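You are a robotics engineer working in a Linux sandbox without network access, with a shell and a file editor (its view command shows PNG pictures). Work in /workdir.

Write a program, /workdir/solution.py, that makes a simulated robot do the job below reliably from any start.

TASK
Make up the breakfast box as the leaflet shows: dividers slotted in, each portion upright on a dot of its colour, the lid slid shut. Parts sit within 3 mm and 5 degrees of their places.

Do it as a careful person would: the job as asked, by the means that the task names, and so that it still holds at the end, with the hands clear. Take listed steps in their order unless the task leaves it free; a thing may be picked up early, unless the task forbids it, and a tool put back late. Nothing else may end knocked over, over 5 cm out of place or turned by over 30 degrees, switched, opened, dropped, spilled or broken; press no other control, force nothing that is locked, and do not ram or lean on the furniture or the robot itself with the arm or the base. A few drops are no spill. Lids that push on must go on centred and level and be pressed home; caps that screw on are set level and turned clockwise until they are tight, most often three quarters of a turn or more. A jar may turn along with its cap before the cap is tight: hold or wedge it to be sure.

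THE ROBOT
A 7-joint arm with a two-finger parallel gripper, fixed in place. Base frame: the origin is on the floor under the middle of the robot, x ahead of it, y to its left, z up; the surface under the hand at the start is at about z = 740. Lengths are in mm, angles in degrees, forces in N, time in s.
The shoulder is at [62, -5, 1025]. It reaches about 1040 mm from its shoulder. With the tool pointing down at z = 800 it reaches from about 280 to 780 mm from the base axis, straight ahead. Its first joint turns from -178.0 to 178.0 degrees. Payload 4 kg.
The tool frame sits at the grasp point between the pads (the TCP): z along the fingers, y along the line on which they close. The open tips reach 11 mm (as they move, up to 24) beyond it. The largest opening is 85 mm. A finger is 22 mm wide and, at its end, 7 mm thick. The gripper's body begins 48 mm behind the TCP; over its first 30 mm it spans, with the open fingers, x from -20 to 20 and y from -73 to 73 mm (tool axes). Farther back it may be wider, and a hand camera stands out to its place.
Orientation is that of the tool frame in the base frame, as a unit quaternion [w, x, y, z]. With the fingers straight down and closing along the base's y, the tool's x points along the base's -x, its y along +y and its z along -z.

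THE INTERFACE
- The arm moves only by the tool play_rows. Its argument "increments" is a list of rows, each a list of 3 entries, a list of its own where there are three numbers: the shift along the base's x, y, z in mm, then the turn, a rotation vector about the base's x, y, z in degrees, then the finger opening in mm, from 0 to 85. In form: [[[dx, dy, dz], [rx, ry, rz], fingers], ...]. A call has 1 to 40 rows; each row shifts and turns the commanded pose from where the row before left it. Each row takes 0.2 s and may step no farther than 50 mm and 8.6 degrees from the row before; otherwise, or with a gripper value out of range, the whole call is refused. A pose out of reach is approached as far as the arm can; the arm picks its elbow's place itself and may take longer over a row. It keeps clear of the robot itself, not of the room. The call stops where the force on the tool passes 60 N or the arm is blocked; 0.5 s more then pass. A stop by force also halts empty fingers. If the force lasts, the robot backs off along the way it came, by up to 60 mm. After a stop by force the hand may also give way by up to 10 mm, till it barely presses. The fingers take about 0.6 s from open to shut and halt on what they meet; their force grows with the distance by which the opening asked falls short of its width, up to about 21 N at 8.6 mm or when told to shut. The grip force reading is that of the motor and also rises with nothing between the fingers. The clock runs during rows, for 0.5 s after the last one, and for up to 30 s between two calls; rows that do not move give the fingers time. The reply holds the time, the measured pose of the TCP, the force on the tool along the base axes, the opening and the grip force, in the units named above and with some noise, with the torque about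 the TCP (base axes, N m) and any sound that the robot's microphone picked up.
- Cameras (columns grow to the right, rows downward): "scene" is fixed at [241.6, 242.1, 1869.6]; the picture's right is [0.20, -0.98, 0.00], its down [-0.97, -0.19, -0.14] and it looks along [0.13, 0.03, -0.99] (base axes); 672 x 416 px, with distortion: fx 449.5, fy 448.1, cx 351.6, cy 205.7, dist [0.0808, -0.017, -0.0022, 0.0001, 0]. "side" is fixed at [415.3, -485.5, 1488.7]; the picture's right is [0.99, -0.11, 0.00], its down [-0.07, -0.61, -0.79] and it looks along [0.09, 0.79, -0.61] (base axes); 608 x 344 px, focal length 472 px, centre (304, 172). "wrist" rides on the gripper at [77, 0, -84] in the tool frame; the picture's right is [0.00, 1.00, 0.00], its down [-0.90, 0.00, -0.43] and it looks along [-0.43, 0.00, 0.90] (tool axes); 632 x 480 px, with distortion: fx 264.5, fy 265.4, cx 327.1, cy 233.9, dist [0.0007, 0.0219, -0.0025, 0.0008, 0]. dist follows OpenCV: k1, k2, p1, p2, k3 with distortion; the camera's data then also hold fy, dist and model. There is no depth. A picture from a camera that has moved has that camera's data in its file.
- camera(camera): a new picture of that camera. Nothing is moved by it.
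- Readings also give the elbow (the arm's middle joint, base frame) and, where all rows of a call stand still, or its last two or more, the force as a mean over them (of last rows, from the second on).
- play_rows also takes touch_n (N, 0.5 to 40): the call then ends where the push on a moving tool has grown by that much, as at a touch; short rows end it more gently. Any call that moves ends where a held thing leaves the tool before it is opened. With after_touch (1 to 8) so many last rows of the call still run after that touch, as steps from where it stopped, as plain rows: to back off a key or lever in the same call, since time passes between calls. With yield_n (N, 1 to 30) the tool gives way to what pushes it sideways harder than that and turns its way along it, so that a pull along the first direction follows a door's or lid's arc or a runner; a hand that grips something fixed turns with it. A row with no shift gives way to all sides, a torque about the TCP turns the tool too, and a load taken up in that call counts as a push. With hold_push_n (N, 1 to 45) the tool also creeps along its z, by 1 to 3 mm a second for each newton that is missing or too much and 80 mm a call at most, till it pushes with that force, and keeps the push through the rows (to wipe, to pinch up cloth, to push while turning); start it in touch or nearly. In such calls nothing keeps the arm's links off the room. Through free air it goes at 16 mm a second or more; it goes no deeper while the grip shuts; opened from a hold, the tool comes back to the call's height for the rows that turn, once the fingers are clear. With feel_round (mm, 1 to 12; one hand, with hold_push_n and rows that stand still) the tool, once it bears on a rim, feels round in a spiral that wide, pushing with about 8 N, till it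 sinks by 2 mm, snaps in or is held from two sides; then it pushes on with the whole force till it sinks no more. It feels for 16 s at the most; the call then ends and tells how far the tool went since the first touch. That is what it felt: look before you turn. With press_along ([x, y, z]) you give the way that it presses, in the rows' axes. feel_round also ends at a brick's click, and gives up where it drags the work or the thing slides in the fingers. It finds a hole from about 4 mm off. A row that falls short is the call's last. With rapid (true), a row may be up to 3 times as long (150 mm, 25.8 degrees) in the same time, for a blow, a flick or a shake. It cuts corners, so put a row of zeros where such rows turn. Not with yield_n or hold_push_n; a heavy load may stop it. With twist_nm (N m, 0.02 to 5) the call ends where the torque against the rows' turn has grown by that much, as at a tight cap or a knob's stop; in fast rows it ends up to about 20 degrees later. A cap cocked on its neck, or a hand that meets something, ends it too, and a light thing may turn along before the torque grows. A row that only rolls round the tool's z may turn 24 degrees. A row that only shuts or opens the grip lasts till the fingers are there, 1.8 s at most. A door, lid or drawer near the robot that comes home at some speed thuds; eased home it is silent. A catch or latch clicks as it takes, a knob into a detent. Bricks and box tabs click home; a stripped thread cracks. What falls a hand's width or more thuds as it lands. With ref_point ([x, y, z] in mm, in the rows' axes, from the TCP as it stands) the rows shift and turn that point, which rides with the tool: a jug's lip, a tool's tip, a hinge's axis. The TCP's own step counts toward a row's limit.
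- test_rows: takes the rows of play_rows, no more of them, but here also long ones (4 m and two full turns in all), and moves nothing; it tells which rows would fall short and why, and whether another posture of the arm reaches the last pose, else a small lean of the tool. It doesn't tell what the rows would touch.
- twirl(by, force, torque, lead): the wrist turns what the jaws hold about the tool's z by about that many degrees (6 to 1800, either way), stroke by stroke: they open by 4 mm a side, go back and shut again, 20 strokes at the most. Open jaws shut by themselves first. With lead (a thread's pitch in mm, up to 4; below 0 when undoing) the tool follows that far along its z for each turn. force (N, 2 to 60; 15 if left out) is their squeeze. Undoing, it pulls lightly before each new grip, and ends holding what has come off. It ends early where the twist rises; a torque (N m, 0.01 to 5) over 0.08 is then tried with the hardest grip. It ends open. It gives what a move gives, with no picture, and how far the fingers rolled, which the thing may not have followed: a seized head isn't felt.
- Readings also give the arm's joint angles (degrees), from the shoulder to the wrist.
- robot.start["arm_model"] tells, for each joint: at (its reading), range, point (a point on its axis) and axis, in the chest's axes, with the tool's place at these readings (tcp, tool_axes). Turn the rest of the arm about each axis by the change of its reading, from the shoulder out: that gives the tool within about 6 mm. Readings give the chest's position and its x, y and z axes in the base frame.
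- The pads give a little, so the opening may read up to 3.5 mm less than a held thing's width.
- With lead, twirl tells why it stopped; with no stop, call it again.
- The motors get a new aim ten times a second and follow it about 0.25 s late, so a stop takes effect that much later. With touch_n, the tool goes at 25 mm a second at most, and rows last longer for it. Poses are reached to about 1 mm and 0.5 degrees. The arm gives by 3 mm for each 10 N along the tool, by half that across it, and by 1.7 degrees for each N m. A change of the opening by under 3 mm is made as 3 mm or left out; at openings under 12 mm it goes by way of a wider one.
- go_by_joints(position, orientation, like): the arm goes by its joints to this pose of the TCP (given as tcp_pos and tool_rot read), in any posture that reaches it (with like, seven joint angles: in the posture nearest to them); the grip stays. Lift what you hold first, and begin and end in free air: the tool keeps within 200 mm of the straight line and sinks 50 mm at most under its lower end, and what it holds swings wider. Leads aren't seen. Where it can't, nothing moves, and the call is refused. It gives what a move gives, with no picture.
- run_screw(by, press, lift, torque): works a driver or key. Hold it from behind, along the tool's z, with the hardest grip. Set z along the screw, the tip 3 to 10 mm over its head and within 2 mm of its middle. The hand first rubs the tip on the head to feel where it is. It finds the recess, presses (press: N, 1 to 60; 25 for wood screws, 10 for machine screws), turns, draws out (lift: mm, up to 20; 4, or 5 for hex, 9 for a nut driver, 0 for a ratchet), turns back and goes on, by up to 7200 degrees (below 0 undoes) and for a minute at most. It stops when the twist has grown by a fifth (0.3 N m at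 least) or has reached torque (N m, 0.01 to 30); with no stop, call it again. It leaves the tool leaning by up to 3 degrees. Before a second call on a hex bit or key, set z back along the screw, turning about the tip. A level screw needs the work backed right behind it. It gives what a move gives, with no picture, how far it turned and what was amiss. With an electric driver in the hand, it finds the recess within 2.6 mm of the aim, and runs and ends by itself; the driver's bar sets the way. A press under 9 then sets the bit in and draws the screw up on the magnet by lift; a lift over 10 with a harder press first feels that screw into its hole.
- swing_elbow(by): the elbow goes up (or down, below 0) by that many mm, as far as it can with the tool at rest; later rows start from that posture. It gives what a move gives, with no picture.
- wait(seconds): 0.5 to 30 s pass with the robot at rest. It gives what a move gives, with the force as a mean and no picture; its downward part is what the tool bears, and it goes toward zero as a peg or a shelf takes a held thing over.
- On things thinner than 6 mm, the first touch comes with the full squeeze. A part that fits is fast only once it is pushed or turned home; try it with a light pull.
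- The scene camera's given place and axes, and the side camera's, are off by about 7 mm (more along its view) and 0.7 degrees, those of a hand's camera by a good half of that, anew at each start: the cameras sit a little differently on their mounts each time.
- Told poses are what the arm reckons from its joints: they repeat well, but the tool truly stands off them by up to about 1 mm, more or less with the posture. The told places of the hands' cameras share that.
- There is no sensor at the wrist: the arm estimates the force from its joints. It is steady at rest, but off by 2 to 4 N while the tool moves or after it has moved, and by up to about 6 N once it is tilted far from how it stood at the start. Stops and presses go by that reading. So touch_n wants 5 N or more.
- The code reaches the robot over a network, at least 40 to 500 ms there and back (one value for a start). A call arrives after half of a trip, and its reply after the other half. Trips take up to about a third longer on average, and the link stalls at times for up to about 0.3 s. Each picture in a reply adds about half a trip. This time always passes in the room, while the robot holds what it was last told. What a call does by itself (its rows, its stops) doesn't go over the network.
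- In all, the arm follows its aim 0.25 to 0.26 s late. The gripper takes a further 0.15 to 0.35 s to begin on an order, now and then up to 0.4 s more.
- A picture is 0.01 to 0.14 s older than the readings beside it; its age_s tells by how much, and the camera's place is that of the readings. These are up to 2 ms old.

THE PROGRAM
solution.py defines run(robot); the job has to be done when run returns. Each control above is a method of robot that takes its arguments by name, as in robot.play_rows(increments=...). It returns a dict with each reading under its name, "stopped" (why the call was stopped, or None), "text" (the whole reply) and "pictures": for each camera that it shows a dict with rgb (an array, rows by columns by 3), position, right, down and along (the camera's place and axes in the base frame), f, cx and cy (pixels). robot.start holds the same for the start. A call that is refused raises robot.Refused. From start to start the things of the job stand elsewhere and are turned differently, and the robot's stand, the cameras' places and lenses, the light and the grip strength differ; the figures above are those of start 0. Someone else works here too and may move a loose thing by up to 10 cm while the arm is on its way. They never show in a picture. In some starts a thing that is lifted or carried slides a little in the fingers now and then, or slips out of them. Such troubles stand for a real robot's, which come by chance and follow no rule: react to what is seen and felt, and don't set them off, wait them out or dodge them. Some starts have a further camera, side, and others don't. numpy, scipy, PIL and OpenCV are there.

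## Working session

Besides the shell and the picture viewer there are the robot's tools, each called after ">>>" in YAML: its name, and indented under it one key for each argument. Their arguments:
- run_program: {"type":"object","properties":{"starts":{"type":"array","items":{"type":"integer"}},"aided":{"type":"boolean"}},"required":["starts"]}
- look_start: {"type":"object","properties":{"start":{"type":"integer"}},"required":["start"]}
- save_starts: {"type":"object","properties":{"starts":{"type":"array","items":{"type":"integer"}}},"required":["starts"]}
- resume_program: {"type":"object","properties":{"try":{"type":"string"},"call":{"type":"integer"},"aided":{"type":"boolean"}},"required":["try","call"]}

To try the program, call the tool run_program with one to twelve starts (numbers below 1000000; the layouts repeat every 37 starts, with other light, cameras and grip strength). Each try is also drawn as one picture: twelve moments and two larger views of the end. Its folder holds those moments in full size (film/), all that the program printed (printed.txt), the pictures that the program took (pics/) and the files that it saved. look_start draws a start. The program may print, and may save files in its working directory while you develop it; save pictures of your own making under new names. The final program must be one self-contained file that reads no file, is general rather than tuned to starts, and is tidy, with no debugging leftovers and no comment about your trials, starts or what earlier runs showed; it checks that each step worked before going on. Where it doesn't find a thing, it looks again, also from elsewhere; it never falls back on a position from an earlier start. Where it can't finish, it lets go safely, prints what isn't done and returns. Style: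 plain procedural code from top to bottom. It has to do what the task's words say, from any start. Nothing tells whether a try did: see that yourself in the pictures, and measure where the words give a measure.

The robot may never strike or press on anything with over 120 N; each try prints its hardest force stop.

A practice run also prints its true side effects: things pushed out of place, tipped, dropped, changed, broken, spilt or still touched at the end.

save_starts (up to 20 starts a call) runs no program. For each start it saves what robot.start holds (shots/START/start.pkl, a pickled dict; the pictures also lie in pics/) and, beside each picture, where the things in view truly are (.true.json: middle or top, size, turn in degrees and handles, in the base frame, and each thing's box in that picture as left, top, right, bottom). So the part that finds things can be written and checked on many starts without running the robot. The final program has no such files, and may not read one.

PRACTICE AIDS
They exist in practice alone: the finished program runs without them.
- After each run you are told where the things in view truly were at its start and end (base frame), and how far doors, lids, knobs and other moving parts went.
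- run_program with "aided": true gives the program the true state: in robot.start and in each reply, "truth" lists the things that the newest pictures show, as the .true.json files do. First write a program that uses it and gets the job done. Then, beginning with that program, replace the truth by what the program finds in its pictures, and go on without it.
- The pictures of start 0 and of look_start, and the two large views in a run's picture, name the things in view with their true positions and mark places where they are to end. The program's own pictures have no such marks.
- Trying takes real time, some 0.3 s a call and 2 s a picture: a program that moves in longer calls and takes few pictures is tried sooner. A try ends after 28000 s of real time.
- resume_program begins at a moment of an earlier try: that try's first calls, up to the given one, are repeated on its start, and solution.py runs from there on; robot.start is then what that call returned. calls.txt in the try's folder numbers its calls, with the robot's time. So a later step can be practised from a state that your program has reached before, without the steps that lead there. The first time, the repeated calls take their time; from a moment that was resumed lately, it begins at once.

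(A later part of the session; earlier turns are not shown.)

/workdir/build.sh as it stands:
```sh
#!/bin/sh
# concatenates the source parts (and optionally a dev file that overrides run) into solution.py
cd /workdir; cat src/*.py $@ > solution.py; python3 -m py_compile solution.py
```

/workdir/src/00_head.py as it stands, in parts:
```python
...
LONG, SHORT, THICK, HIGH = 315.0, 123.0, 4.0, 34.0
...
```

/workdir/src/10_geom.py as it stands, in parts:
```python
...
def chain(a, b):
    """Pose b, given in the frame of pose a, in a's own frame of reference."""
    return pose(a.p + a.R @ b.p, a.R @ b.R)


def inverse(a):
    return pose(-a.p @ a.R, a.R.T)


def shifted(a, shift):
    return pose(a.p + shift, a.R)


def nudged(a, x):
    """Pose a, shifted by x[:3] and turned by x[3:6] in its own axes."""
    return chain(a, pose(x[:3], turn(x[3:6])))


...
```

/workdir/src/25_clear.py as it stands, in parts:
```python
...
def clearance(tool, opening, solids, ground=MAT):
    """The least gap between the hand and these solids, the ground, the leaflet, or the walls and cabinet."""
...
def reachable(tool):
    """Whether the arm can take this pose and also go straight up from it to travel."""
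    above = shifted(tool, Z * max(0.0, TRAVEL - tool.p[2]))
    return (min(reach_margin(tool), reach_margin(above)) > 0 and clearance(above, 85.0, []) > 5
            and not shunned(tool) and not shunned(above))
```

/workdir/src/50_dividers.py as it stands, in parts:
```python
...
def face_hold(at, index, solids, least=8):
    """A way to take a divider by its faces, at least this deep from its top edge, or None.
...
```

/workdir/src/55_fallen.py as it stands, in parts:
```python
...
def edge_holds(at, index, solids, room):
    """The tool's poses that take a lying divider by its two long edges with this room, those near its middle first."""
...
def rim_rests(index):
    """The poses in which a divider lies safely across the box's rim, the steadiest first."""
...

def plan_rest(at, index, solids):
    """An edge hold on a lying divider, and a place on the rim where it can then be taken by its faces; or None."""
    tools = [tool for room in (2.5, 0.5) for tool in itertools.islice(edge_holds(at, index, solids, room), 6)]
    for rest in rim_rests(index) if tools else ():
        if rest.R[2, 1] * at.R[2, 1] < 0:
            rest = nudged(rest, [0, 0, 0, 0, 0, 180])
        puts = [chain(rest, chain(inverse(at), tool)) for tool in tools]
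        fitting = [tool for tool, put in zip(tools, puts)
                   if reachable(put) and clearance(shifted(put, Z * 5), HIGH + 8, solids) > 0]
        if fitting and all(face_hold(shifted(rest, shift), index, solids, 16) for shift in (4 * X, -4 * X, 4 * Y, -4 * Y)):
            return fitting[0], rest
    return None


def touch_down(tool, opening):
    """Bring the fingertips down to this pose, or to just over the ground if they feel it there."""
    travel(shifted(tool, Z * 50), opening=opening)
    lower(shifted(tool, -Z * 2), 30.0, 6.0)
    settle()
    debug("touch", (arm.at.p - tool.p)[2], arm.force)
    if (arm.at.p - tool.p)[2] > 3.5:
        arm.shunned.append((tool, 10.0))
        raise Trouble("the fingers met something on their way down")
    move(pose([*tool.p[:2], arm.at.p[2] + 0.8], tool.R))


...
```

```bash
cd /workdir && cat src/80_lid.py; sed -n 1,140p src/30_cam.py
```

```text
# ----------------------------------------------------------------- the lid

def lid_handle(at):
    return block(at, Z * (LID[2] + HANDLE[2]) / 2, HANDLE)


def fit_lid(views, at, spread, reaches, hiding=()):
    """Fit the lid's plate and handle to the edges in the views; spread is for its shift and turn in its own axes."""
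    plate = sights_of(views, lambda x, eye: block_outline(nudged(at, x), LID, eye, 6.0), seen_past(hiding))
    handle = sights_of(views, lambda x, eye: block_outline(lid_handle(nudged(at, x)).pose, HANDLE, eye, 3.0))
    x, share = fit_outline(plate + handle, spread, reaches)
    return nudged(at, x), share


def spot_lid(views):
    """The pose of the lid where it lies outside the box, or None."""
    points = grid((-480, -330), (560, 100), 4.0, MAT + LID[2])
    walnut = mean_plan(views, lambda view: colour_maps(view)["brown"], points + Z * (HANDLE[2] - 4))
    wood = mean_plan(views, lambda view: colour_maps(view)["wood"], points)
    mat = mean_plan(views, lambda view: colour_maps(view)["mat"], points)
    border, _, outward = block_outline(pose(np.zeros(3), np.eye(3)), LID * [1, 1, 0.001], Z * 1e4, 25.0)
    border, outward = border[outward[:, 2] > 0, :2], outward[outward[:, 2] > 0, :2]
    weight = np.full(len(border), 1 / len(border))
    patterns = [np.array([(x, 0, 0.1) for x in np.linspace(-16, 16, 5)]), np.c_[border - 7 * outward, 0.5 * weight],
                np.r_[np.c_[border + 5 * outward, weight], np.c_[border - 5 * outward, -weight]]]
    at, score = peak_pose(*best_matches([walnut, wood, mat], patterns, points, np.arange(-90, 90, 2.0)), points)
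    at, share = fit_lid(views, shifted(at, -Z * LID[2] / 2), [4, 4, 0.5, 0.1, 0.1, 2], (8, 4, 2), [box_block()])
    return at if score > 0.6 and share > 0.5 else None


def lid_views(x, y):
    return [look_at((x + more, y, 0), 330.0, 90.0, 15.0) for more in (-40, 40)]


def find_lid():
    for x, y in ((0, -190), (250, -130), (-250, -170), (0, -190)):
        at = spot_lid(lid_views(x, y))
        if at:
            return at
    raise Trouble("the lid was not found")


def lid_place(along):
    """The lid in the box's grooves, its middle this far along."""
    return chain(bench.box, pose([along, 0, GROOVE + LID[2] / 2], np.eye(3)))


def lid_entering(depth, inset, rise, skew):
    """The lid askew at the box's mouth, its front corner leading and the other one a little higher.

    The leading corner is this deep in the box and this high over the sill; at the mouth,
    the lid's side is this far from the wall of the front groove.
    """
    across = inset + depth * math.tan(math.radians(skew)) - LID[1] / 2 - LID_PLAY
    corner = pose([MOUTH - depth, across, GROOVE + rise], turn(-Z * skew) @ turn(X * skew / 10))
    return chain(bench.box, chain(corner, pose(LID / 2, np.eye(3))))


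def lid_over_rim(grip, side):
    """The lid just over the box and off to one side, where the hand camera sees the other side's rim."""
    return nudged(lid_place(190.0 if grip.R[0, 0] < 0 else 80.0), [0, 24.0 * side, 19.0, 0, 0, 0])


def lid_grip(at):
    """The tool's pose on the lid's handle with which the arm best reaches the lid and the box's mouth."""
    def grip_of(yaw, tilt):
        R = tool_down(yaw, tilt)
        return pose(Z * (LID[2] / 2 + 2.5 + 11 * abs(R[2, 0])) - R[:, 2] * tip_reach(HANDLE[1]), R)

    def merit(grip):
        frames = (at, shifted(at, Z * 80), lid_entering(-10, 8, 19, 7), lid_over_rim(grip, 1), lid_place(135.0))
        margins = [min(reach_margin(tool), clearance(tool, 32.0, [], TABLE) + 5)
                   for tool in (chain(frame, grip) for frame in frames)]
        return min(8.0, *margins) - angle_between(grip.R[:, 2], -Z) / 10

    grip = max((grip_of(yaw, tilt) for yaw in (180.0, 0.0) for tilt in range(-10, 35, 5)), key=merit)
    debug("grip", grip.R[0], merit(grip))
    return grip


def take_lid():
    at = find_lid()
    track_box()
    grip = lid_grip(at)
    travel(shifted(chain(at, grip), Z * 70), opening=85.0)
    seen, share = fit_lid([look()], at, [2, 2, 0.3, 0.01, 0.01, 0.5], (6, 3, 2), [box_block()])
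    if share < 0.5:
        raise Trouble("the lid is no longer where it was")
    tool = chain(seen, grip)
    set_fingers(32.0)
    reach_down(tool, 28.0, "lid's handle")
    grasp("lid", block(inverse(grip), np.zeros(3), LID), HANDLE[1], 0.0)
    move(shifted(tool, Z * 30), shifted(tool, Z * 80), step=8.0)


def measure_held_lid(view):
    seen, share = fit_lid([view], chain(view.tool, arm.held.pose), [2, 1, 2, 1, 2, 1], (10, 5, 3, 2))
    debug_held(view, seen, share)
    if share < 0.5:
        raise Trouble("the lid is not seen in the hand")
    arm.held.pose = chain(inverse(view.tool), seen)


def arm_solids():
    """Blocks round the arm's three long links."""
    joints = [shoulder(), place(arm.base, arm.reading["elbow"]), place(arm.at, -Z * WRIST_TO_TCP), arm.at.p]
    return [block(stand((a + b) / 2, unit(b - a)), np.zeros(3), (150, 150, np.linalg.norm(b - a) + 120))
            for a, b in zip(joints, joints[1:])]


def overview():
    """The scene camera's view, and a test for what the arm leaves open in it."""
    settle()
    return make_view(arm.robot.camera(camera="scene")["pictures"]["scene"], False), seen_past(arm_solids())


def box_drift(before):
    """How far the box has been pushed along since this overview; 0 where the arm hides it."""
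    (first, was_open), (second, is_open) = before, overview()
    points = place(bench.box, grid((-150, -44), (60, 45), 4.0, 40.0)).reshape(-1, 3)
    points = points[was_open(first, points) & is_open(second, points)]
    if len(points) < 150:
        return 0.0
    old = shade(sample(first.rgb, project(first, points)))
    shifts = np.arange(0.0, 61.0, 1.0)
    changes = np.array([shade(sample(second.rgb, project(second, points - shift * bench.box.R[:, 0]))) - old
                        for shift in shifts])
    drift = shifts[np.abs(changes - np.median(changes, axis=1, keepdims=True)).mean(axis=(1, 2)).argmin()]
    if drift: debug("drift", drift)
    return drift


def sight_mouth():
    """Measure the box past both sides of the held lid, with the arm much as it will stand to slide it in."""
    views = []
    for side in (1, -1):
        move(tool_for(lid_over_rim(inverse(arm.held.pose), side)), step=20.0)
        raise_elbow()
        views.append(look())
        measure_held_lid(views[-1])
    old = bench.box
    at, share = fit_box(views, bench.box)
    debug("box", share, local(old, at.p), turn_of(old.R.T @ at.R)[2] * 10)
    if share < 0.5:
        raise Trouble("the box is not seen beside the lid")
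    bench.box = at


def enter_lid():
    """Set one corner of the lid against its groove, square the lid up and slide it in till the box bears it."""
    sight_mouth()
    move(tool_for(lid_entering(-10, 8, 19, 7)), step=15.0)
    measure_held_lid(look())
    outside = tool_for(lid_entering(-10, 8, 3, 7))
    move(outside, step=5.0)
    before = overview()
    stopped = None
    for way in ((8, 8, 3, 7), (8, 8, 0, 7), (8, -2, 0, 7), (16, -2, 0, 5), (26, -1.2, 0, 0)):
        stopped = stopped or move(tool_for(lid_entering(*way)), step=2.0, swivel=0.6, touch_n=15.0)
    bench.box = nudged(bench.box, [0, -0.6, 0, 0, 0, -0.35])
    for along in (MOUTH + LID[0] / 2 - 30, 260.0, 200.0, 135.0):
        stopped = stopped or move(tool_for(lid_place(along)), step=5.0, touch_n=15.0)
        if stopped or (along > 150 and box_drift(before) > 14):
            break
    else:
        bench.lid = chain(arm.at, arm.held.pose)
        old = bench.box
        at, share = fit_box([look()], bench.box)
        debug("in", share, local(old, at.p), arm.force)
        if share > 0.35:
            return release(11.0)
    bench.lid = None
    move(tool_for(lid_place(MOUTH + LID[0] / 2 + 20)), step=8.0)
    raise Trouble("the lid did not run into its grooves")


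def lid_gap():
    """Measure from above how far the lid is from shut."""
    free_hand()
    along = local(bench.box, bench.lid.p)[0]
    view = look_at(place(bench.box, [along / 2 - 20, 0, RIM]), 260.0, 90.0, 20.0)
    track_box(view)
    starts = [lid_handle(lid_place(along + more)).pose for more in (0, 10, -10, 20, 30)]
    handle, share = max((fit_block([view], HANDLE, start, [5, 1, 1, 0.01, 0.01, 0.01], (8, 4, 2)) for start in starts),
                        key=lambda fit: fit[1])
    debug("gap", share, local(bench.box, handle.p))
    if share < 0.5:
        raise Trouble("the lid is not seen on the box")
    along = local(bench.box, handle.p)[0]
    bench.lid = lid_place(along)
    return along - LID_SHUT


def push_lid(gap):
    """Push the lid home by its handle with the fingers shut."""
    start, end = LID_SHUT + gap + 7, LID_SHUT - 2.5

    def pusher(along, R):
        tip = np.array([along + HANDLE[0] / 2 + 11, 0, GROOVE + LID[2] + 4 + 7 * abs(R[1, 2])])
        return chain(bench.box, pose(tip - R[:, 2] * tip_reach(0.0), R))

    def merit(R):
        margins = [reach_margin(shifted(pusher(along, R), Z * up)) for along in (start, end) for up in (0, 45)]
        return min(8.0, *margins) - angle_between(R[:, 2], -Z) / 10

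    R = max((turn(X * lean) @ tool_down(yaw) for yaw in (0.0, 180.0) for lean in range(0, 35, 5)), key=merit)
    travel(shifted(pusher(start, R), Z * 45), opening=0.0)
    reach_down(pusher(start, R), 25.0, "lid's handle")
    if not move(pusher(min(start, LID_SHUT + 8), R), step=5.0, touch_n=25.0):
        move(pusher(end, R), step=2.0, touch_n=25.0)
    settle()
    along = LID_SHUT + max(0.0, local(bench.box, arm.at.p)[0] - local(bench.box, pusher(LID_SHUT, R).p)[0])
    bench.lid = lid_place(along)
    move(pusher(along + 5, R), step=5.0)


def shut_lid():
    if not bench.lid:
        take_lid()
        enter_lid()
    for _ in range(3):
        gap = lid_gap()
        if gap < 1.0:
            return
        push_lid(gap)
    raise Trouble("the lid does not slide home")


# ----------------------------------------------------------------- cameras

def told_pose(picture):
    axes = np.array([picture["right"], picture["down"], picture["along"]]).T
    return pose(picture["position"], Rotation.from_matrix(axes).as_matrix())


def note_mount(picture):
    """Average the told place of the hand camera on the tool."""
    arm.mounts.append(chain(inverse(arm.at), chain(arm.base, told_pose(picture))))
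    arm.mount = pose(np.mean([m.p for m in arm.mounts], axis=0),
                     Rotation.from_matrix([m.R for m in arm.mounts]).mean().as_matrix())


def make_view(picture, on_hand):
    rgb = np.asarray(picture["rgb"], np.float32)[..., :3]
    view = SimpleNamespace(
        rgb=rgb, maps=None, told=told_pose(picture), on_hand=on_hand, width=arm.width,
        focal=np.array([picture["f"], picture.get("fy", picture["f"])]),
        centre=np.array([picture["cx"], picture["cy"]]),
        dist=np.array(picture.get("dist", np.zeros(5)), float))
    return aimed(view, arm.camera_error)


def aimed(view, camera_error):
    """The view with its camera and tool poses in the present frame."""
    told = chain(arm.base, view.told)
    view.camera = nudged(told, camera_error) if view.on_hand else told
    view.tool = chain(told, inverse(arm.mount)) if view.on_hand else None
    return view


def look():
    settle()
    picture = arm.robot.camera(camera="wrist")["pictures"]["wrist"]
    note_mount(picture)
    return make_view(picture, True)


def project(view, points):
    q = local(view.camera, points)
    depth = np.maximum(q[..., 2], 1e-3)
    x, y = np.clip(q[..., 0] / depth, -1.7, 1.7), np.clip(q[..., 1] / depth, -1.7, 1.7)
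    k1, k2, p1, p2, k3 = view.dist
    r = np.minimum(x * x + y * y, 3.0)
    radial = 1 + r * (k1 + r * (k2 + r * k3))
    return view.centre + view.focal * np.stack(
        [x * radial + 2 * p1 * x * y + p2 * (r + 2 * x * x),
         y * radial + 2 * p2 * x * y + p1 * (r + 2 * y * y)], axis=-1)


def in_sight(view, points):
    """Which points lie in the picture and not behind the gripper."""
    uv = project(view, points)
    seen = np.all((uv > 3) & (uv < np.array(view.rgb.shape[1::-1]) - 4), axis=-1)
    if view.on_hand:
        eye = local(view.tool, view.camera.p)
        q = local(view.tool, points)
        for side in np.linspace(-13.0, 13.0, 5):
            part = (eye[0] - side) / np.maximum(eye[0] - q[..., 0], 1e-3)
            hit = eye + part[..., None] * (q - eye)
            finger = (hit[..., 2] < tip_reach(view.width) + 3) & (np.abs(hit[..., 1]) > view.width / 2 - 2)
            seen &= ~((part < 1) & (finger | (hit[..., 2] < -35)))
    return seen


def first_hit(solids, eye, points, margin):
    """The part of the way from the eye to each point at which it first meets one of these solids, each taken as a block."""
    part = np.full(np.shape(points)[:-1], np.inf)
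    for solid in solids:
        start = local(solid.pose, eye)
        span = local(solid.pose, points) - start + 1e-6
        near, far = (-solid.half - margin - start) / span, (solid.half + margin - start) / span
        enter, leave = np.minimum(near, far).max(axis=-1), np.maximum(near, far).min(axis=-1)
        part = np.where((enter <= leave) & (leave >= 0), np.minimum(part, enter), part)
    return part


def seen_past(solids, margin=1.0):
    """A test like in_sight that also leaves out what these solids hide."""
    return lambda view, points: in_sight(view, points) & (first_hit(solids, view.camera.p, points, margin) > 1)


def sample(image, uv):
    where = [uv[..., 1], uv[..., 0]]
    if image.ndim == 2:
        return map_coordinates(image, where, order=1, mode="nearest")
    return np.stack([sample(image[..., c], uv) for c in range(image.shape[2])], axis=-1)


def grid(low, high, cell, height):
    xs, ys = (np.arange(a, b, cell) for a, b in zip(low, high))
    return np.stack([*np.meshgrid(xs, ys), np.full((len(ys), len(xs)), float(height))], axis=-1)


def plan_view(view, image, points):
    """The image as seen from above on a grid of points, and which of them are in sight."""
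    uv = project(view, points).astype(np.float32)
    return cv2.remap(image, uv, None, cv2.INTER_LINEAR), in_sight(view, points)


def shade(rgb):
    """Colours as lightness, redness and yellowness, on a logarithmic scale."""
    r, g, b = np.moveaxis(np.log(np.asarray(rgb, np.float32) + 6), -1, 0)
    return np.stack([(r + g + b) / 3, r - g, (r + g) / 2 - b], axis=-1)


def unshade(tones):
    light, red, yellow = np.moveaxis(tones, -1, 0)
    return np.exp(np.stack([light + red / 2 + yellow / 3, light - red / 2 + yellow / 3, light - 2 * yellow / 3], -1)) - 6


def colour_maps(view):
    """For each kind of surface, how likely it is at each pixel; bright tones clip as they do in the picture."""
    if view.maps is None:
        spread = np.float32([0.2, 0.04, 0.06])
        tone = shade(cv2.GaussianBlur(view.rgb, (0, 0), 0.8) * arm.gain)
        middle = np.median(tone[:260, :, 0])
        pixels = (tone / spread).reshape(-1, 3)
        likes = {}
        for name, ends in TONES.items():
            tones = np.vstack([np.linspace(pale, deep, 12) + X * (middle + more)
                               for pale, deep in zip(ends[::2], ends[1::2]) for more in (-0.22, 0.0)])
            tones = shade(np.clip(unshade(tones), 0, 255 * arm.gain)) / spread
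            gaps = np.min(np.sum(tones ** 2, axis=1)[:, None] - 2 * tones @ pixels.T, axis=0) + np.sum(pixels ** 2, axis=1)
            likes[name] = ((1 + np.maximum(gaps, 0) / 4) ** -3).reshape(tone.shape[:2])
        total = sum(likes.values()) + 0.002
        view.maps = {name: like / total for name, like in likes.items()}
    return view.maps


def mean_plan(views, image_of, points):
    """The mean of the plan views of image_of(view) over the views that see each point."""
    plans = [plan_view(view, image_of(view), points) for view in views]
    return sum(image * seen for image, seen in plans) / np.maximum(sum(seen for _, seen in plans), 1)


def find_edges(view, image, outline, reach, least):
    """For each point of an outline the strongest edge within reach pixels across it.
```

```bash
cd /workdir && cp -r src src_bak4 && python3 - <<'E'
import re
p='src/55_fallen.py'; s=open(p).read()
old=s[s.index("def plan_rest("):s.index("def touch_down(")]
new='''def plan_rest(at, index, solids):
    """An edge hold on a lying divider, and a place on the rim where it can then be taken by its faces; or None."""
    tools = [tool for room in (2.5, 0.5) for tool in itertools.islice(edge_holds(at, index, solids, room), 6)]
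    for least, rest in itertools.product((15, 12, 9), rim_rests(index) if tools else ()):
        if rest.R[2, 1] * at.R[2, 1] < 0:
            rest = nudged(rest, [0, 0, 0, 0, 0, 180])
        puts = [chain(rest, chain(inverse(at), tool)) for tool in tools]
        fitting = [tool for tool, put in zip(tools, puts)
                   if reachable(put) and clearance(shifted(put, Z * 5), HIGH + 8, solids) > 0]
        if fitting and all(face_hold(shifted(rest, shift), index, solids, least) for shift in (4 * X, -4 * X, 4 * Y, -4 * Y)):
            return fitting[0], rest
    return None


'''
s=s.replace(old,new); open(p,'w').write(s)
E
cat dev/lib.py; (timeout 560 python3 dev/t50.py 0 > dev/o1 2>&1 &  timeout 560 python3 dev/t50.py 1 > dev/o2 2>&1; wait); cat dev/o1 dev/o2
```

```text
import glob, sys, pickle, json, os
sys.path.append('/workdir'); from mont import mont
for f in sorted(glob.glob('/workdir/src/*.py')): exec(compile(open(f).read(), f, 'exec'))
np.set_printoptions(precision=2, suppress=True, linewidth=170)
def shot(s):
    d=pickle.load(open(f'/workdir/shots/{s}/start.pkl','rb'))
    start_arm(SimpleNamespace(start=d))
    things=json.load(open(f'/workdir/shots/{s}/pics/000_scene.true.json'))['things']
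    ld=things[0]; A=turn(Z*ld['yaw'])
    return d, things, pose(np.array(ld['centre'])*[1,1,0]+A@[0,98,755],A)
def bgr(a): return np.clip(a,0,255).astype(np.uint8)[:,:,::-1].copy()
def load(run,keep=lambda v:True):
    """views of a recorded run, in its final bench frame; each with .label .callers .truth .box"""
    folder=glob.glob(f'/workdir/runs/{run}*')[0]; d=pickle.load(open(folder+'/views.pkl','rb'))
    files=sorted((f for f in glob.glob(folder+'/pics/*.png') if not os.path.basename(f).startswith('000_')),key=lambda f:int(os.path.basename(f).split('_')[0]))
    arm.shunned=[]; vars(arm).update(d["arm"]); vars(bench).update(d['bench'])
    out=[]
    for l in d['views']:
        v=SimpleNamespace(maps=None,**l); 
        if 'rgb' in l: v.rgb=cv2.imdecode(np.frombuffer(l['rgb'],np.uint8),1).astype(np.float32)
        else:
            v.file=f"{folder}/pics/000_{l['n']}.png" if isinstance(l['n'],str) else files[l['n']]
            v.rgb=cv2.imread(v.file)[:,:,::-1].astype(np.float32) if keep(v) else None
        out.append(aimed(v,arm.camera_error))
    return out
def true_pose(t): return chain(arm.base,pose(t['centre'],turn(Z*t['yaw'])))
def draw(im,view,pts,col=(0,255,0),sc=1):
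    for u,w in project(view,pts).reshape(-1,2):
        if abs(u)<2000 and abs(w)<2000: cv2.circle(im,(int(((u+.5)*sc-.5)*16),int(((w+.5)*sc-.5)*16)),10,col,-1,cv2.LINE_AA,4)
    return im
RUNS=('009_start17','009_start6')+tuple('010_start'+r for r in ('31','23','15','34','33','7','19','26'))
NAMES={'stra':'red','marm':'orange','plum':'purple','nut ':'brown','bisc':'yellow','gree':'green','grou':'black','crea':'white','suga':'pink'}
def true_portions(truth):
    out=[]
    for t in truth:
        if t['name'][:4] in NAMES:
            P=true_pose(t); a=Z
            if t['tilt']>60: a=P.R[:,1]*np.sign(P.R[0,1])
            elif t['tilt']>5: a=turn(Y*t['tilt'])@Z
            out.append((NAMES[t['name'][:4]],P.p,a,t['size'][0]/2,t['size'][2],t['tilt']))
    return out
def white_gain(V):
    b=bench.box; bench.box=pose(np.zeros(3),np.eye(3)); balance_colours([v for v in V if v.label[:3]=='cal']); bench.box=b; return arm.gain
def debug(*a,**k): print(*[round(float(x),2) if isinstance(x,(float,np.floating)) else x for x in a])
def debug_truth(i): pass
def debug_held(*a): pass
def debug_lag(*a): pass
def debug_astray(*a): pass
0 12/0 18/0 18/0 18/0 18/0 [-142,26,-30 o51 1s] [-142,26,-30 o51 1s] [-142,26,-30 o51 1s] [-142,26,-30 o51 1s] [-142,26,-30 o51 1s] [-142,26,-30 o51 1s] [none 0s] [none 0s]
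2 12/0 18/0 18/0 18/0 18/0 [-142,26,-30 o51 1s] [-142,26,-30 o51 1s] [-142,26,-30 o51 1s] [-142,26,-30 o51 1s] [-142,26,-30 o51 1s] [-142,26,-30 o51 1s] [none 0s] [none 0s]
4 12/0 18/0 18/0 18/0 18/0 [-142,26,-30 o51 1s] [-142,26,-30 o51 1s] [-142,26,-30 o51 1s] [-142,26,-30 o51 1s] [-142,26,-30 o51 1s] [-142,26,-30 o51 1s] [none 0s] [none 0s]
Traceback (most recent call last):
  File "/workdir/dev/t50.py", line 18, in <module>
    if pl: h=face_hold(pl[1],i,divider_obstacles(),14); out.append(f"[{pl[1].p[0]:.0f},{pl[1].p[1]:.0f},{heading(pl[1].R[:,2]):.0f} o{h.opening} {time.time()-t0:.0f}s]")
                                                                                                                                      ^^^^^^^^^
AttributeError: 'NoneType' object has no attribute 'opening'
1 12/0 18/0 18/0 18/0 18/0 [-142,26,-30 o51 1s] [-142,26,-30 o51 1s] [-142,26,-30 o51 1s] [-142,26,-30 o51 1s] [-142,26,-30 o51 1s] [-142,26,-30 o51 1s] [none 0s] [none 0s]
3 12/0 17/5 18/0 18/0 18/0 [-142,-30,30 o51 1s] [-142,-30,30 o51 1s] [-142,-30,30 o51 1s] [-142,-30,30 o51 1s] [-142,-30,30 o51 3s] [-142,-30,30 o51 3s] [none 0s] [none 0s]
5 12/0 15/15 16/10 18/0 18/0 [-142,-30,30 o51 1s] [-142,-30,30 o51 1s] [-142,-30,30 o51 1s] [-142,-30,30 o51 1s] [-142,-30,30 o51 3s] [-142,-30,30 o51 3s] [none 0s] [none 0s]
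7 12/0 17/5 18/0 18/0 18/0 [none 0s] [none 0s] [-142,-30,30 o51 1s] [-142,-30,30 o51 1s] [none 0s] [none 0s] [-62,-6,60 o60 5s] [-46,2,-60 o51 1s]
9 12/0 17/5 18/0 18/0 18/0 [-142,-30,30 o51 1s] [-142,-30,30 o51 1s] [-142,-30,30 o51 1s] [-142,-30,30 o51 1s] [-142,-30,30 o51 3s] [-142,-30,30 o51 3s] [none 0s] [none 0s]
11 12/0 18/0 18/0 18/0 18/0 [none 0s] [none 0s] [-142,26,-30 o51 1s] [-142,26,-30 o51 1s] [none 0s] [none 0s] [-78,-14,60 o51 5s] [-54,2,60 o60 2s]
13 12/0 18/0 18/0 18/0 18/0 [-142,26,-30 o51 1s] [-142,26,-30 o51 1s] [-142,26,-30 o51 1s] [-142,26,-30 o51 1s] [-142,26,-30 o51 1s] [-142,26,-30 o51 1s] [none 0s] [none 0s]
15 12/0 18/0 18/0 18/0 18/0 [-142,26,-30 o51 1s] [-142,26,-30 o51 1s] [-142,26,-30 o51 1s] [-142,26,-30 o51 1s] [-142,26,-30 o51 1s] [-142,26,-30 o51 1s] [none 0s] [none 0s]
```

```bash
cd /workdir && ./build.sh dev/rec.py
```

```text
(no output)
```

>>> run_program:
  starts: [95,98,105,106,108,111,114,116,118,120]
  aided: true

```text
start 95: the program ran to its end; ended at 1226 s after 593 calls; force stops 0; side effects: none; picture: runs/040_start95/film.png
truly, at the start (base frame, mm): long divider middle [300.0, 455.0, 770.0], turned -45.0 degrees; short divider middle [69.0, 723.0, 770.0], turned 45.0 degrees; short divider middle [98.0, 694.0, 770.0], turned 45.0 degrees; short divider middle [128.0, 664.0, 770.0], turned 45.0 degrees; short divider middle [158.0, 634.0, 770.0], turned 45.0 degrees; strawberry jam jar middle [608.0, 206.0, 772.0], turned 165.0 degrees; marmalade jar middle [676.0, 235.0, 772.0], turned -128.0 degrees; plum jam jar middle [470.0, 94.0, 772.0], turned 143.0 degrees; nut spread jar middle [558.0, 375.0, 772.0], turned 45.0 degrees; biscuit roll middle [653.0, 144.0, 767.0], turned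 70.0 degrees; green tea tin middle [545.0, 165.0, 771.0], turned 125.0 degrees; ground coffee tin middle [448.0, 192.0, 771.0], turned -84.0 degrees; creamer tub middle [559.0, 301.0, 769.0], turned -143.0 degrees; creamer tub middle [769.0, 207.0, 760.0], turned 152.0 degrees; sugar drum middle [564.0, 24.0, 760.0], turned -57.0 degrees; sliding lid middle [233.0, 389.0, 760.0], turned -45.0 degrees
truly, at the end (base frame, mm): long divider middle [370.0, 526.0, 772.0], turned -45.0 degrees; short divider middle [437.0, 458.0, 772.0], turned 45.0 degrees; short divider middle [392.0, 504.0, 772.0], turned 45.0 degrees; short divider middle [348.0, 549.0, 772.0], turned 45.0 degrees; short divider middle [302.0, 594.0, 772.0], turned 45.0 degrees; strawberry jam jar middle [302.0, 640.0, 778.0], turned -59.0 degrees; marmalade jar middle [347.0, 594.0, 778.0], turned -83.0 degrees; plum jam jar middle [393.0, 549.0, 778.0], turned -97.0 degrees; nut spread jar middle [438.0, 503.0, 778.0], turned 89.0 degrees; biscuit roll middle [482.0, 458.0, 778.0], turned 117.0 degrees; green tea tin middle [258.0, 594.0, 777.0], turned 169.0 degrees; ground coffee tin middle [302.0, 549.0, 777.0], turned 7.0 degrees; creamer tub middle [348.0, 504.0, 775.0], turned -54.0 degrees; creamer tub middle [393.0, 459.0, 775.0], turned 92.0 degrees; sugar drum middle [437.0, 413.0, 775.0], turned -42.0 degrees; sliding lid middle [373.0, 523.0, 818.0], turned -45.0 degrees
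shut The breakfast box is made up.

start 98: the program ran to its end; ended at 1089 s after 687 calls; force stops 0; side effects: none; picture: runs/040_start98/film.png
truly, at the start (base frame, mm): long divider middle [335.0, 349.0, 770.0], turned -45.0 degrees; short divider middle [104.0, 617.0, 770.0], turned 45.0 degrees; short divider middle [134.0, 588.0, 770.0], turned 45.0 degrees; short divider middle [163.0, 558.0, 770.0], turned 45.0 degrees; short divider middle [193.0, 528.0, 770.0], turned 45.0 degrees; strawberry jam jar middle [689.0, 133.0, 772.0], turned -105.0 degrees; marmalade jar middle [619.0, 100.0, 772.0], turned 90.0 degrees; plum jam jar middle [608.0, 205.0, 772.0], turned 179.0 degrees; nut spread jar middle [461.0, 55.0, 772.0], turned 94.0 degrees; biscuit roll middle [632.0, 278.0, 772.0], turned 94.0 degrees; green tea tin middle [717.0, 68.0, 766.0], turned -125.0 degrees; ground coffee tin middle [576.0, -11.0, 771.0], turned -28.0 degrees; creamer tub middle [781.0, 102.0, 760.0], turned -46.0 degrees; creamer tub middle [552.0, 237.0, 769.0], turned 41.0 degrees; sugar drum middle [484.0, 165.0, 769.0], turned -45.0 degrees; sliding lid middle [269.0, 283.0, 760.0], turned -45.0 degrees
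truly, at the end (base frame, mm): long divider middle [406.0, 420.0, 772.0], turned -45.0 degrees; short divider middle [474.0, 352.0, 772.0], turned 45.0 degrees; short divider middle [429.0, 398.0, 772.0], turned 45.0 degrees; short divider middle [383.0, 442.0, 772.0], turned 45.0 degrees; short divider middle [338.0, 487.0, 772.0], turned 45.0 degrees; strawberry jam jar middle [338.0, 533.0, 778.0], turned 122.0 degrees; marmalade jar middle [383.0, 487.0, 778.0], turned -45.0 degrees; nut spread jar middle [474.0, 397.0, 778.0], turned -56.0 degrees; biscuit roll middle [519.0, 352.0, 778.0], turned -160.0 degrees; green tea tin middle [294.0, 488.0, 777.0], turned 102.0 degrees; ground coffee tin middle [338.0, 443.0, 777.0], turned 62.0 degrees; creamer tub middle [429.0, 352.0, 775.0], turned 5.0 degrees; creamer tub middle [384.0, 398.0, 775.0], turned 131.0 degrees; sugar drum middle [474.0, 307.0, 775.0], turned 90.0 degrees; sliding lid middle [409.0, 417.0, 818.0], turned -45.0 degrees; breakfast box middle [406.0, 420.0, 783.0], turned -45.0 degrees
p7 Trouble: the white portion was missed
p8 Trouble: the white portion slipped out of the fingers
shut The breakfast box is made up.

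start 105: the program ran to its end; ended at 1326 s after 803 calls; force stops 0; side effects: none; picture: runs/040_start105/film.png
truly, at the start (base frame, mm): long divider middle [371.0, 314.0, 770.0], turned -45.0 degrees; short divider middle [139.0, 582.0, 770.0], turned 45.0 degrees; short divider middle [169.0, 552.0, 770.0], turned 45.0 degrees; short divider middle [199.0, 523.0, 770.0], turned 45.0 degrees; short divider middle [229.0, 493.0, 770.0], turned 45.0 degrees; strawberry jam jar middle [710.0, 31.0, 772.0], turned 65.0 degrees; marmalade jar middle [848.0, 85.0, 759.0], turned 47.0 degrees; plum jam jar middle [586.0, 114.0, 772.0], turned -159.0 degrees; nut spread jar middle [552.0, -10.0, 772.0], turned -117.0 degrees; biscuit roll middle [690.0, -32.0, 767.0], turned -133.0 degrees; green tea tin middle [790.0, 34.0, 758.0], turned -136.0 degrees; ground coffee tin middle [588.0, -59.0, 771.0], turned 134.0 degrees; creamer tub middle [631.0, 52.0, 769.0], turned -22.0 degrees; creamer tub middle [595.0, 196.0, 769.0], turned 35.0 degrees; sugar drum middle [519.0, 130.0, 769.0], turned -45.0 degrees; sliding lid middle [304.0, 247.0, 760.0], turned -45.0 degrees
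truly, at the end (base frame, mm): long divider middle [440.0, 384.0, 772.0], turned -45.0 degrees; short divider middle [508.0, 316.0, 772.0], turned 44.0 degrees; short divider middle [463.0, 361.0, 772.0], turned 45.0 degrees; short divider middle [418.0, 407.0, 772.0], turned 45.0 degrees; short divider middle [373.0, 452.0, 772.0], turned 45.0 degrees; strawberry jam jar middle [372.0, 498.0, 778.0], turned 109.0 degrees; marmalade jar middle [418.0, 451.0, 778.0], turned 56.0 degrees; plum jam jar middle [463.0, 406.0, 778.0], turned -115.0 degrees; nut spread jar middle [508.0, 361.0, 778.0], turned -72.0 degrees; biscuit roll middle [552.0, 316.0, 778.0], turned -72.0 degrees; green tea tin middle [329.0, 452.0, 777.0], turned -117.0 degrees; ground coffee tin middle [372.0, 408.0, 777.0], turned -141.0 degrees; creamer tub middle [418.0, 362.0, 775.0], turned 68.0 degrees; creamer tub middle [462.0, 317.0, 775.0], turned 170.0 degrees; sugar drum middle [507.0, 272.0, 775.0], turned 90.0 degrees; sliding lid middle [443.0, 381.0, 818.0], turned -45.0 degrees
shut The breakfast box is made up.

start 106: the program ran to its end; ended at 1347 s after 666 calls; force stops 0; side effects: none; picture: runs/040_start106/film.png
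truly, at the start (base frame, mm): long divider middle [335.0, 420.0, 770.0], turned -45.0 degrees; short divider middle [104.0, 688.0, 770.0], turned 45.0 degrees; short divider middle [134.0, 658.0, 770.0], turned 45.0 degrees; short divider middle [163.0, 629.0, 770.0], turned 45.0 degrees; short divider middle [193.0, 599.0, 770.0], turned 45.0 degrees; strawberry jam jar middle [773.0, 129.0, 763.0], turned -40.0 degrees; marmalade jar middle [480.0, 238.0, 772.0], turned 70.0 degrees; plum jam jar middle [560.0, 31.0, 772.0], turned 32.0 degrees; nut spread jar middle [545.0, 169.0, 772.0], turned 24.0 degrees; biscuit roll middle [716.0, 259.0, 772.0], turned -9.0 degrees; green tea tin middle [484.0, 69.0, 771.0], turned 134.0 degrees; ground coffee tin middle [649.0, 70.0, 766.0], turned -74.0 degrees; creamer tub middle [569.0, 327.0, 769.0], turned 144.0 degrees; creamer tub middle [459.0, 142.0, 769.0], turned -117.0 degrees; sugar drum middle [601.0, 253.0, 769.0], turned 77.0 degrees; sliding lid middle [269.0, 354.0, 760.0], turned -45.0 degrees
truly, at the end (base frame, mm): long divider middle [405.0, 491.0, 772.0], turned -45.0 degrees; short divider middle [473.0, 423.0, 772.0], turned 45.0 degrees; short divider middle [428.0, 468.0, 772.0], turned 45.0 degrees; short divider middle [383.0, 514.0, 772.0], turned 45.0 degrees; short divider middle [337.0, 559.0, 772.0], turned 45.0 degrees; strawberry jam jar middle [337.0, 605.0, 778.0], turned 80.0 degrees; marmalade jar middle [383.0, 558.0, 778.0], turned 145.0 degrees; plum jam jar middle [427.0, 513.0, 778.0], turned 78.0 degrees; nut spread jar middle [474.0, 467.0, 778.0], turned 159.0 degrees; biscuit roll middle [518.0, 423.0, 778.0], turned -54.0 degrees; green tea tin middle [292.0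, 559.0, 777.0], turned -91.0 degrees; ground coffee tin middle [338.0, 515.0, 777.0], turned -116.0 degrees; creamer tub middle [428.0, 423.0, 775.0], turned -124.0 degrees; creamer tub middle [383.0, 468.0, 775.0], turned -28.0 degrees; sugar drum middle [473.0, 377.0, 775.0], turned 32.0 degrees; sliding lid middle [408.0, 488.0, 818.0], turned -45.0 degrees
p1 Trouble: the orange portion was missed
shut The breakfast box is made up.

start 108: the program ran to its end; ended at 1306 s after 744 calls; force stops 0; side effects: none; picture: runs/040_start108/film.png
truly, at the start (base frame, mm): long divider middle [406.0, 420.0, 770.0], turned -45.0 degrees; short divider middle [175.0, 688.0, 770.0], turned 45.0 degrees; short divider middle [204.0, 658.0, 770.0], turned 45.0 degrees; short divider middle [234.0, 629.0, 770.0], turned 45.0 degrees; short divider middle [264.0, 599.0, 770.0], turned 45.0 degrees; strawberry jam jar middle [723.0, 275.0, 772.0], turned 112.0 degrees; marmalade jar middle [572.0, 158.0, 772.0], turned -163.0 degrees; plum jam jar middle [602.0, 290.0, 772.0], turned -118.0 degrees; nut spread jar middle [675.0, 189.0, 772.0], turned 166.0 degrees; biscuit roll middle [602.0, 58.0, 772.0], turned -133.0 degrees; green tea tin middle [691.0, 5.0, 758.0], turned 53.0 degrees; ground coffee tin middle [758.0, 57.0, 762.0], turned 20.0 degrees; creamer tub middle [662.0, 345.0, 769.0], turned -69.0 degrees; creamer tub middle [813.0, 167.0, 764.0], turned -85.0 degrees; sugar drum middle [680.0, 97.0, 769.0], turned 155.0 degrees; sliding lid middle [339.0, 353.0, 760.0], turned -45.0 degrees
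truly, at the end (base frame, mm): long divider middle [476.0, 490.0, 772.0], turned -45.0 degrees; short divider middle [544.0, 423.0, 772.0], turned 45.0 degrees; short divider middle [499.0, 468.0, 772.0], turned 45.0 degrees; short divider middle [453.0, 514.0, 772.0], turned 45.0 degrees; short divider middle [408.0, 559.0, 772.0], turned 45.0 degrees; strawberry jam jar middle [409.0, 604.0, 778.0], turned -143.0 degrees; marmalade jar middle [454.0, 559.0, 778.0], turned 17.0 degrees; plum jam jar middle [498.0, 513.0, 778.0], turned -77.0 degrees; nut spread jar middle [543.0, 467.0, 778.0], turned -149.0 degrees; biscuit roll middle [590.0, 422.0, 778.0], turned -88.0 degrees; green tea tin middle [364.0, 558.0, 777.0], turned 34.0 degrees; ground coffee tin middle [408.0, 515.0, 777.0], turned -26.0 degrees; creamer tub middle [499.0, 423.0, 775.0], turned 27.0 degrees; creamer tub middle [453.0, 468.0, 775.0], turned 100.0 degrees; sugar drum middle [544.0, 379.0, 775.0], turned -69.0 degrees; sliding lid middle [479.0, 488.0, 818.0], turned -45.0 degrees
p8 Trouble: the white portion was missed
shut The breakfast box is made up.

start 111: the program ran to its end; ended at 1157 s after 705 calls; force stops 0; side effects: none; picture: runs/040_start111/film.png
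truly, at the start (base frame, mm): long divider middle [371.0, 385.0, 770.0], turned -45.0 degrees; short divider middle [139.0, 653.0, 770.0], turned 45.0 degrees; short divider middle [169.0, 623.0, 770.0], turned 45.0 degrees; short divider middle [199.0, 593.0, 770.0], turned 45.0 degrees; short divider middle [229.0, 564.0, 770.0], turned 45.0 degrees; strawberry jam jar middle [757.0, 62.0, 759.0], turned -130.0 degrees; marmalade jar middle [769.0, 214.0, 772.0], turned 84.0 degrees; plum jam jar middle [473.0, 84.0, 772.0], turned -92.0 degrees; nut spread jar middle [516.0, 136.0, 772.0], turned -19.0 degrees; biscuit roll middle [523.0, 45.0, 772.0], turned -140.0 degrees; green tea tin middle [833.0, 160.0, 762.0], turned 0.0 degrees; ground coffee tin middle [695.0, 179.0, 771.0], turned -130.0 degrees; creamer tub middle [581.0, 107.0, 769.0], turned -167.0 degrees; creamer tub middle [614.0, 273.0, 769.0], turned 114.0 degrees; sugar drum middle [552.0, 201.0, 769.0], turned 122.0 degrees; sliding lid middle [304.0, 318.0, 760.0], turned -45.0 degrees
truly, at the end (base frame, mm): long divider middle [441.0, 455.0, 772.0], turned -45.0 degrees; short divider middle [508.0, 387.0, 772.0], turned 45.0 degrees; short divider middle [464.0, 432.0, 772.0], turned 45.0 degrees; short divider middle [418.0, 478.0, 772.0], turned 45.0 degrees; short divider middle [373.0, 523.0, 772.0], turned 45.0 degrees; strawberry jam jar middle [373.0, 568.0, 778.0], turned 39.0 degrees; marmalade jar middle [418.0, 522.0, 778.0], turned 159.0 degrees; plum jam jar middle [463.0, 477.0, 778.0], turned 118.0 degrees; nut spread jar middle [508.0, 432.0, 778.0], turned 116.0 degrees; biscuit roll middle [554.0, 387.0, 778.0], turned -5.0 degrees; green tea tin middle [328.0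, 523.0, 777.0], turned 180.0 degrees; ground coffee tin middle [373.0, 478.0, 777.0], turned -39.0 degrees; creamer tub middle [418.0, 433.0, 775.0], turned -123.0 degrees; creamer tub middle [463.0, 387.0, 775.0], turned -156.0 degrees; sugar drum middle [508.0, 342.0, 775.0], turned -103.0 degrees; sliding lid middle [443.0, 452.0, 818.0], turned -45.0 degrees
p0 Trouble: the red portion is no longer where it was
shut The breakfast box is made up.

start 114: the program ran to its end; ended at 1282 s after 656 calls; force stops 0; side effects: none; picture: runs/040_start114/film.png
truly, at the start (base frame, mm): long divider middle [300.0, 455.0, 770.0], turned -45.0 degrees; short divider middle [69.0, 723.0, 770.0], turned 45.0 degrees; short divider middle [98.0, 694.0, 770.0], turned 45.0 degrees; short divider middle [128.0, 664.0, 770.0], turned 45.0 degrees; short divider middle [158.0, 634.0, 770.0], turned 45.0 degrees; strawberry jam jar middle [664.0, 262.0, 772.0], turned 114.0 degrees; marmalade jar middle [607.0, 67.0, 763.0], turned 19.0 degrees; plum jam jar middle [496.0, 84.0, 772.0], turned 174.0 degrees; nut spread jar middle [664.0, 152.0, 763.0], turned 32.0 degrees; biscuit roll middle [559.0, 382.0, 772.0], turned -45.0 degrees; green tea tin middle [749.0, 204.0, 758.0], turned -140.0 degrees; ground coffee tin middle [617.0, 360.0, 771.0], turned -96.0 degrees; creamer tub middle [608.0, 208.0, 769.0], turned -51.0 degrees; creamer tub middle [431.0, 140.0, 769.0], turned -104.0 degrees; sugar drum middle [524.0, 337.0, 769.0], turned -15.0 degrees; sliding lid middle [233.0, 389.0, 760.0], turned -45.0 degrees
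truly, at the end (base frame, mm): long divider middle [370.0, 526.0, 772.0], turned -45.0 degrees; short divider middle [437.0, 458.0, 772.0], turned 45.0 degrees; short divider middle [392.0, 504.0, 772.0], turned 45.0 degrees; short divider middle [347.0, 549.0, 772.0], turned 45.0 degrees; short divider middle [302.0, 595.0, 772.0], turned 45.0 degrees; strawberry jam jar middle [303.0, 639.0, 778.0], turned -112.0 degrees; marmalade jar middle [607.0, 67.0, 763.0], turned 19.0 degrees; plum jam jar middle [496.0, 84.0, 772.0], turned 174.0 degrees; nut spread jar middle [664.0, 152.0, 763.0], turned 32.0 degrees; biscuit roll middle [559.0, 382.0, 772.0], turned -45.0 degrees; green tea tin middle [749.0, 204.0, 758.0], turned -140.0 degrees; ground coffee tin middle [617.0, 360.0, 771.0], turned -96.0 degrees; creamer tub middle [608.0, 208.0, 769.0], turned -51.0 degrees; creamer tub middle [431.0, 140.0, 769.0], turned -104.0 degrees; sugar drum middle [524.0, 337.0, 769.0], turned -15.0 degrees; sliding lid middle [233.0, 389.0, 760.0], turned -45.0 degrees
p0 Trouble: there is no way to take the red portion
p0 Trouble: the red portion was not found
p0 Trouble: the red portion was not found
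p0 Trouble: the red portion was not found
p0 Trouble: the red portion was not found
p0 Trouble: the red portion was not found
p0 Trouble: the red portion was not found
p0 Trouble: the red portion was not found
p0 Trouble: the red portion was not found
p0 Trouble: the red portion was not found
p0 Trouble: the red portion was not found
p0 Trouble: the red portion was not found
p0 Not done: the red portion, the orange portion, the purple portion, the brown portion, the yellow portion, the green portion, the black portion, the white portion, the white portion, the pink portion, the lid

start 116: the program ran to its end; ended at 1158 s after 746 calls; force stops 0; side effects: none; picture: runs/040_start116/film.png
truly, at the start (base frame, mm): long divider middle [335.0, 491.0, 770.0], turned -45.0 degrees; short divider middle [104.0, 759.0, 770.0], turned 45.0 degrees; short divider middle [134.0, 729.0, 770.0], turned 45.0 degrees; short divider middle [163.0, 699.0, 770.0], turned 45.0 degrees; short divider middle [193.0, 670.0, 770.0], turned 45.0 degrees; strawberry jam jar middle [487.0, 273.0, 772.0], turned 101.0 degrees; marmalade jar middle [792.0, 240.0, 759.0], turned -138.0 degrees; plum jam jar middle [542.0, 339.0, 772.0], turned -31.0 degrees; nut spread jar middle [583.0, 382.0, 772.0], turned -52.0 degrees; biscuit roll middle [518.0, 122.0, 772.0], turned -79.0 degrees; green tea tin middle [639.0, 282.0, 771.0], turned 31.0 degrees; ground coffee tin middle [612.0, 143.0, 771.0], turned -16.0 degrees; creamer tub middle [469.0, 180.0, 769.0], turned -166.0 degrees; creamer tub middle [725.0, 190.0, 760.0], turned -77.0 degrees; sugar drum middle [676.0, 352.0, 769.0], turned 49.0 degrees; sliding lid middle [269.0, 424.0, 760.0], turned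 -45.0 degrees
truly, at the end (base frame, mm): long divider middle [406.0, 561.0, 772.0], turned -45.0 degrees; short divider middle [473.0, 493.0, 772.0], turned 45.0 degrees; short divider middle [429.0, 538.0, 772.0], turned 45.0 degrees; short divider middle [384.0, 584.0, 772.0], turned 45.0 degrees; short divider middle [338.0, 629.0, 772.0], turned 45.0 degrees; strawberry jam jar middle [339.0, 674.0, 778.0], turned -109.0 degrees; plum jam jar middle [428.0, 584.0, 778.0], turned 44.0 degrees; nut spread jar middle [473.0, 538.0, 778.0], turned -8.0 degrees; biscuit roll middle [518.0, 493.0, 778.0], turned 146.0 degrees; creamer tub middle [383.0, 539.0, 775.0], turned -77.0 degrees; sugar drum middle [473.0, 449.0, 775.0], turned -116.0 degrees; sliding lid middle [408.0, 558.0, 818.0], turned -45.0 degrees; breakfast box middle [406.0, 561.0, 783.0], turned -45.0 degrees; divider stand middle [335.0, 491.0, 756.0], turned -45.0 degrees; work board middle [354.0, 481.0, 744.0], turned -45.0 degrees; divider stand middle [149.0, 714.0, 756.0], turned 45.0 degrees
shut The breakfast box is made up.

start 118: the program ran to its end; ended at 1682 s after 971 calls; force stops 0; side effects: none; picture: runs/040_start118/film.png
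truly, at the start (base frame, mm): long divider middle [300.0, 455.0, 770.0], turned -45.0 degrees; short divider middle [69.0, 723.0, 770.0], turned 45.0 degrees; short divider middle [98.0, 694.0, 770.0], turned 45.0 degrees; short divider middle [128.0, 664.0, 770.0], turned 45.0 degrees; short divider middle [158.0, 634.0, 770.0], turned 45.0 degrees; strawberry jam jar middle [663.0, 183.0, 772.0], turned 156.0 degrees; marmalade jar middle [624.0, 370.0, 772.0], turned -144.0 degrees; plum jam jar middle [610.0, 69.0, 759.0], turned -135.0 degrees; nut spread jar middle [482.0, 187.0, 772.0], turned 174.0 degrees; biscuit roll middle [682.0, 288.0, 772.0], turned 104.0 degrees; green tea tin middle [578.0, 214.0, 771.0], turned 1.0 degrees; ground coffee tin middle [772.0, 234.0, 758.0], turned 49.0 degrees; creamer tub middle [549.0, 310.0, 769.0], turned -102.0 degrees; creamer tub middle [437.0, 137.0, 769.0], turned -15.0 degrees; sugar drum middle [466.0, 262.0, 769.0], turned 74.0 degrees; sliding lid middle [199.0, 414.0, 760.0], turned -46.0 degrees
truly, at the end (base frame, mm): long divider middle [369.0, 522.0, 772.0], turned -47.0 degrees; short divider middle [433.0, 451.0, 772.0], turned 42.0 degrees; short divider middle [390.0, 499.0, 772.0], turned 43.0 degrees; short divider middle [347.0, 546.0, 772.0], turned 43.0 degrees; short divider middle [304.0, 593.0, 772.0], turned 43.0 degrees; strawberry jam jar middle [306.0, 638.0, 778.0], turned 18.0 degrees; marmalade jar middle [349.0, 590.0, 778.0], turned 34.0 degrees; plum jam jar middle [391.0, 543.0, 778.0], turned -155.0 degrees; nut spread jar middle [436.0, 498.0, 778.0], turned -100.0 degrees; biscuit roll middle [478.0, 449.0, 778.0], turned 62.0 degrees; green tea tin middle [259.0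, 595.0, 777.0], turned 43.0 degrees; creamer tub middle [388.0, 452.0, 775.0], turned -60.0 degrees; creamer tub middle [343.0, 499.0, 775.0], turned 76.0 degrees; sugar drum middle [432.0, 406.0, 775.0], turned 112.0 degrees; sliding lid middle [371.0, 519.0, 818.0], turned -48.0 degrees; breakfast box middle [368.0, 522.0, 783.0], turned -47.0 degrees
s4 Trouble: the divider does not go down into its slots
p2 Trouble: the purple portion slipped out of the fingers
p4 Trouble: the yellow portion slipped out of the fingers
p9 Trouble: the pink portion was missed
shut The breakfast box is made up.

start 120: the program ran to its end; ended at 1149 s after 724 calls; force stops 0; side effects: none; picture: runs/040_start120/film.png
truly, at the start (base frame, mm): long divider middle [300.0, 455.0, 770.0], turned -45.0 degrees; short divider middle [69.0, 723.0, 770.0], turned 45.0 degrees; short divider middle [98.0, 694.0, 770.0], turned 45.0 degrees; short divider middle [128.0, 664.0, 770.0], turned 45.0 degrees; short divider middle [158.0, 634.0, 770.0], turned 45.0 degrees; strawberry jam jar middle [500.0, 180.0, 772.0], turned 133.0 degrees; marmalade jar middle [467.0, 120.0, 772.0], turned 0.0 degrees; plum jam jar middle [603.0, 346.0, 772.0], turned -22.0 degrees; nut spread jar middle [618.0, 82.0, 763.0], turned 65.0 degrees; biscuit roll middle [559.0, 382.0, 772.0], turned -45.0 degrees; green tea tin middle [466.0, 274.0, 771.0], turned 23.0 degrees; ground coffee tin middle [706.0, 245.0, 771.0], turned -71.0 degrees; creamer tub middle [663.0, 137.0, 760.0], turned 152.0 degrees; creamer tub middle [550.0, 298.0, 769.0], turned 164.0 degrees; sugar drum middle [517.0, 68.0, 769.0], turned 66.0 degrees; sliding lid middle [233.0, 389.0, 760.0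], turned -45.0 degrees
truly, at the end (base frame, mm): long divider middle [371.0, 525.0, 772.0], turned -45.0 degrees; short divider middle [438.0, 458.0, 772.0], turned 45.0 degrees; short divider middle [394.0, 502.0, 772.0], turned 45.0 degrees; short divider middle [349.0, 548.0, 772.0], turned 45.0 degrees; short divider middle [304.0, 593.0, 772.0], turned 45.0 degrees; strawberry jam jar middle [304.0, 638.0, 778.0], turned -91.0 degrees; marmalade jar middle [349.0, 593.0, 778.0], turned -140.0 degrees; plum jam jar middle [393.0, 548.0, 778.0], turned 117.0 degrees; nut spread jar middle [439.0, 503.0, 778.0], turned -176.0 degrees; biscuit roll middle [484.0, 458.0, 778.0], turned -172.0 degrees; green tea tin middle [258.0, 594.0, 777.0], turned 68.0 degrees; ground coffee tin middle [303.0, 549.0, 777.0], turned 17.0 degrees; creamer tub middle [349.0, 503.0, 775.0], turned -133.0 degrees; creamer tub middle [393.0, 457.0, 775.0], turned -105.0 degrees; sugar drum middle [438.0, 411.0, 775.0], turned 111.0 degrees; sliding lid middle [373.0, 522.0, 818.0], turned -45.0 degrees
s4 Trouble: the divider does not go down into its slots
shut The breakfast box is made up.
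```

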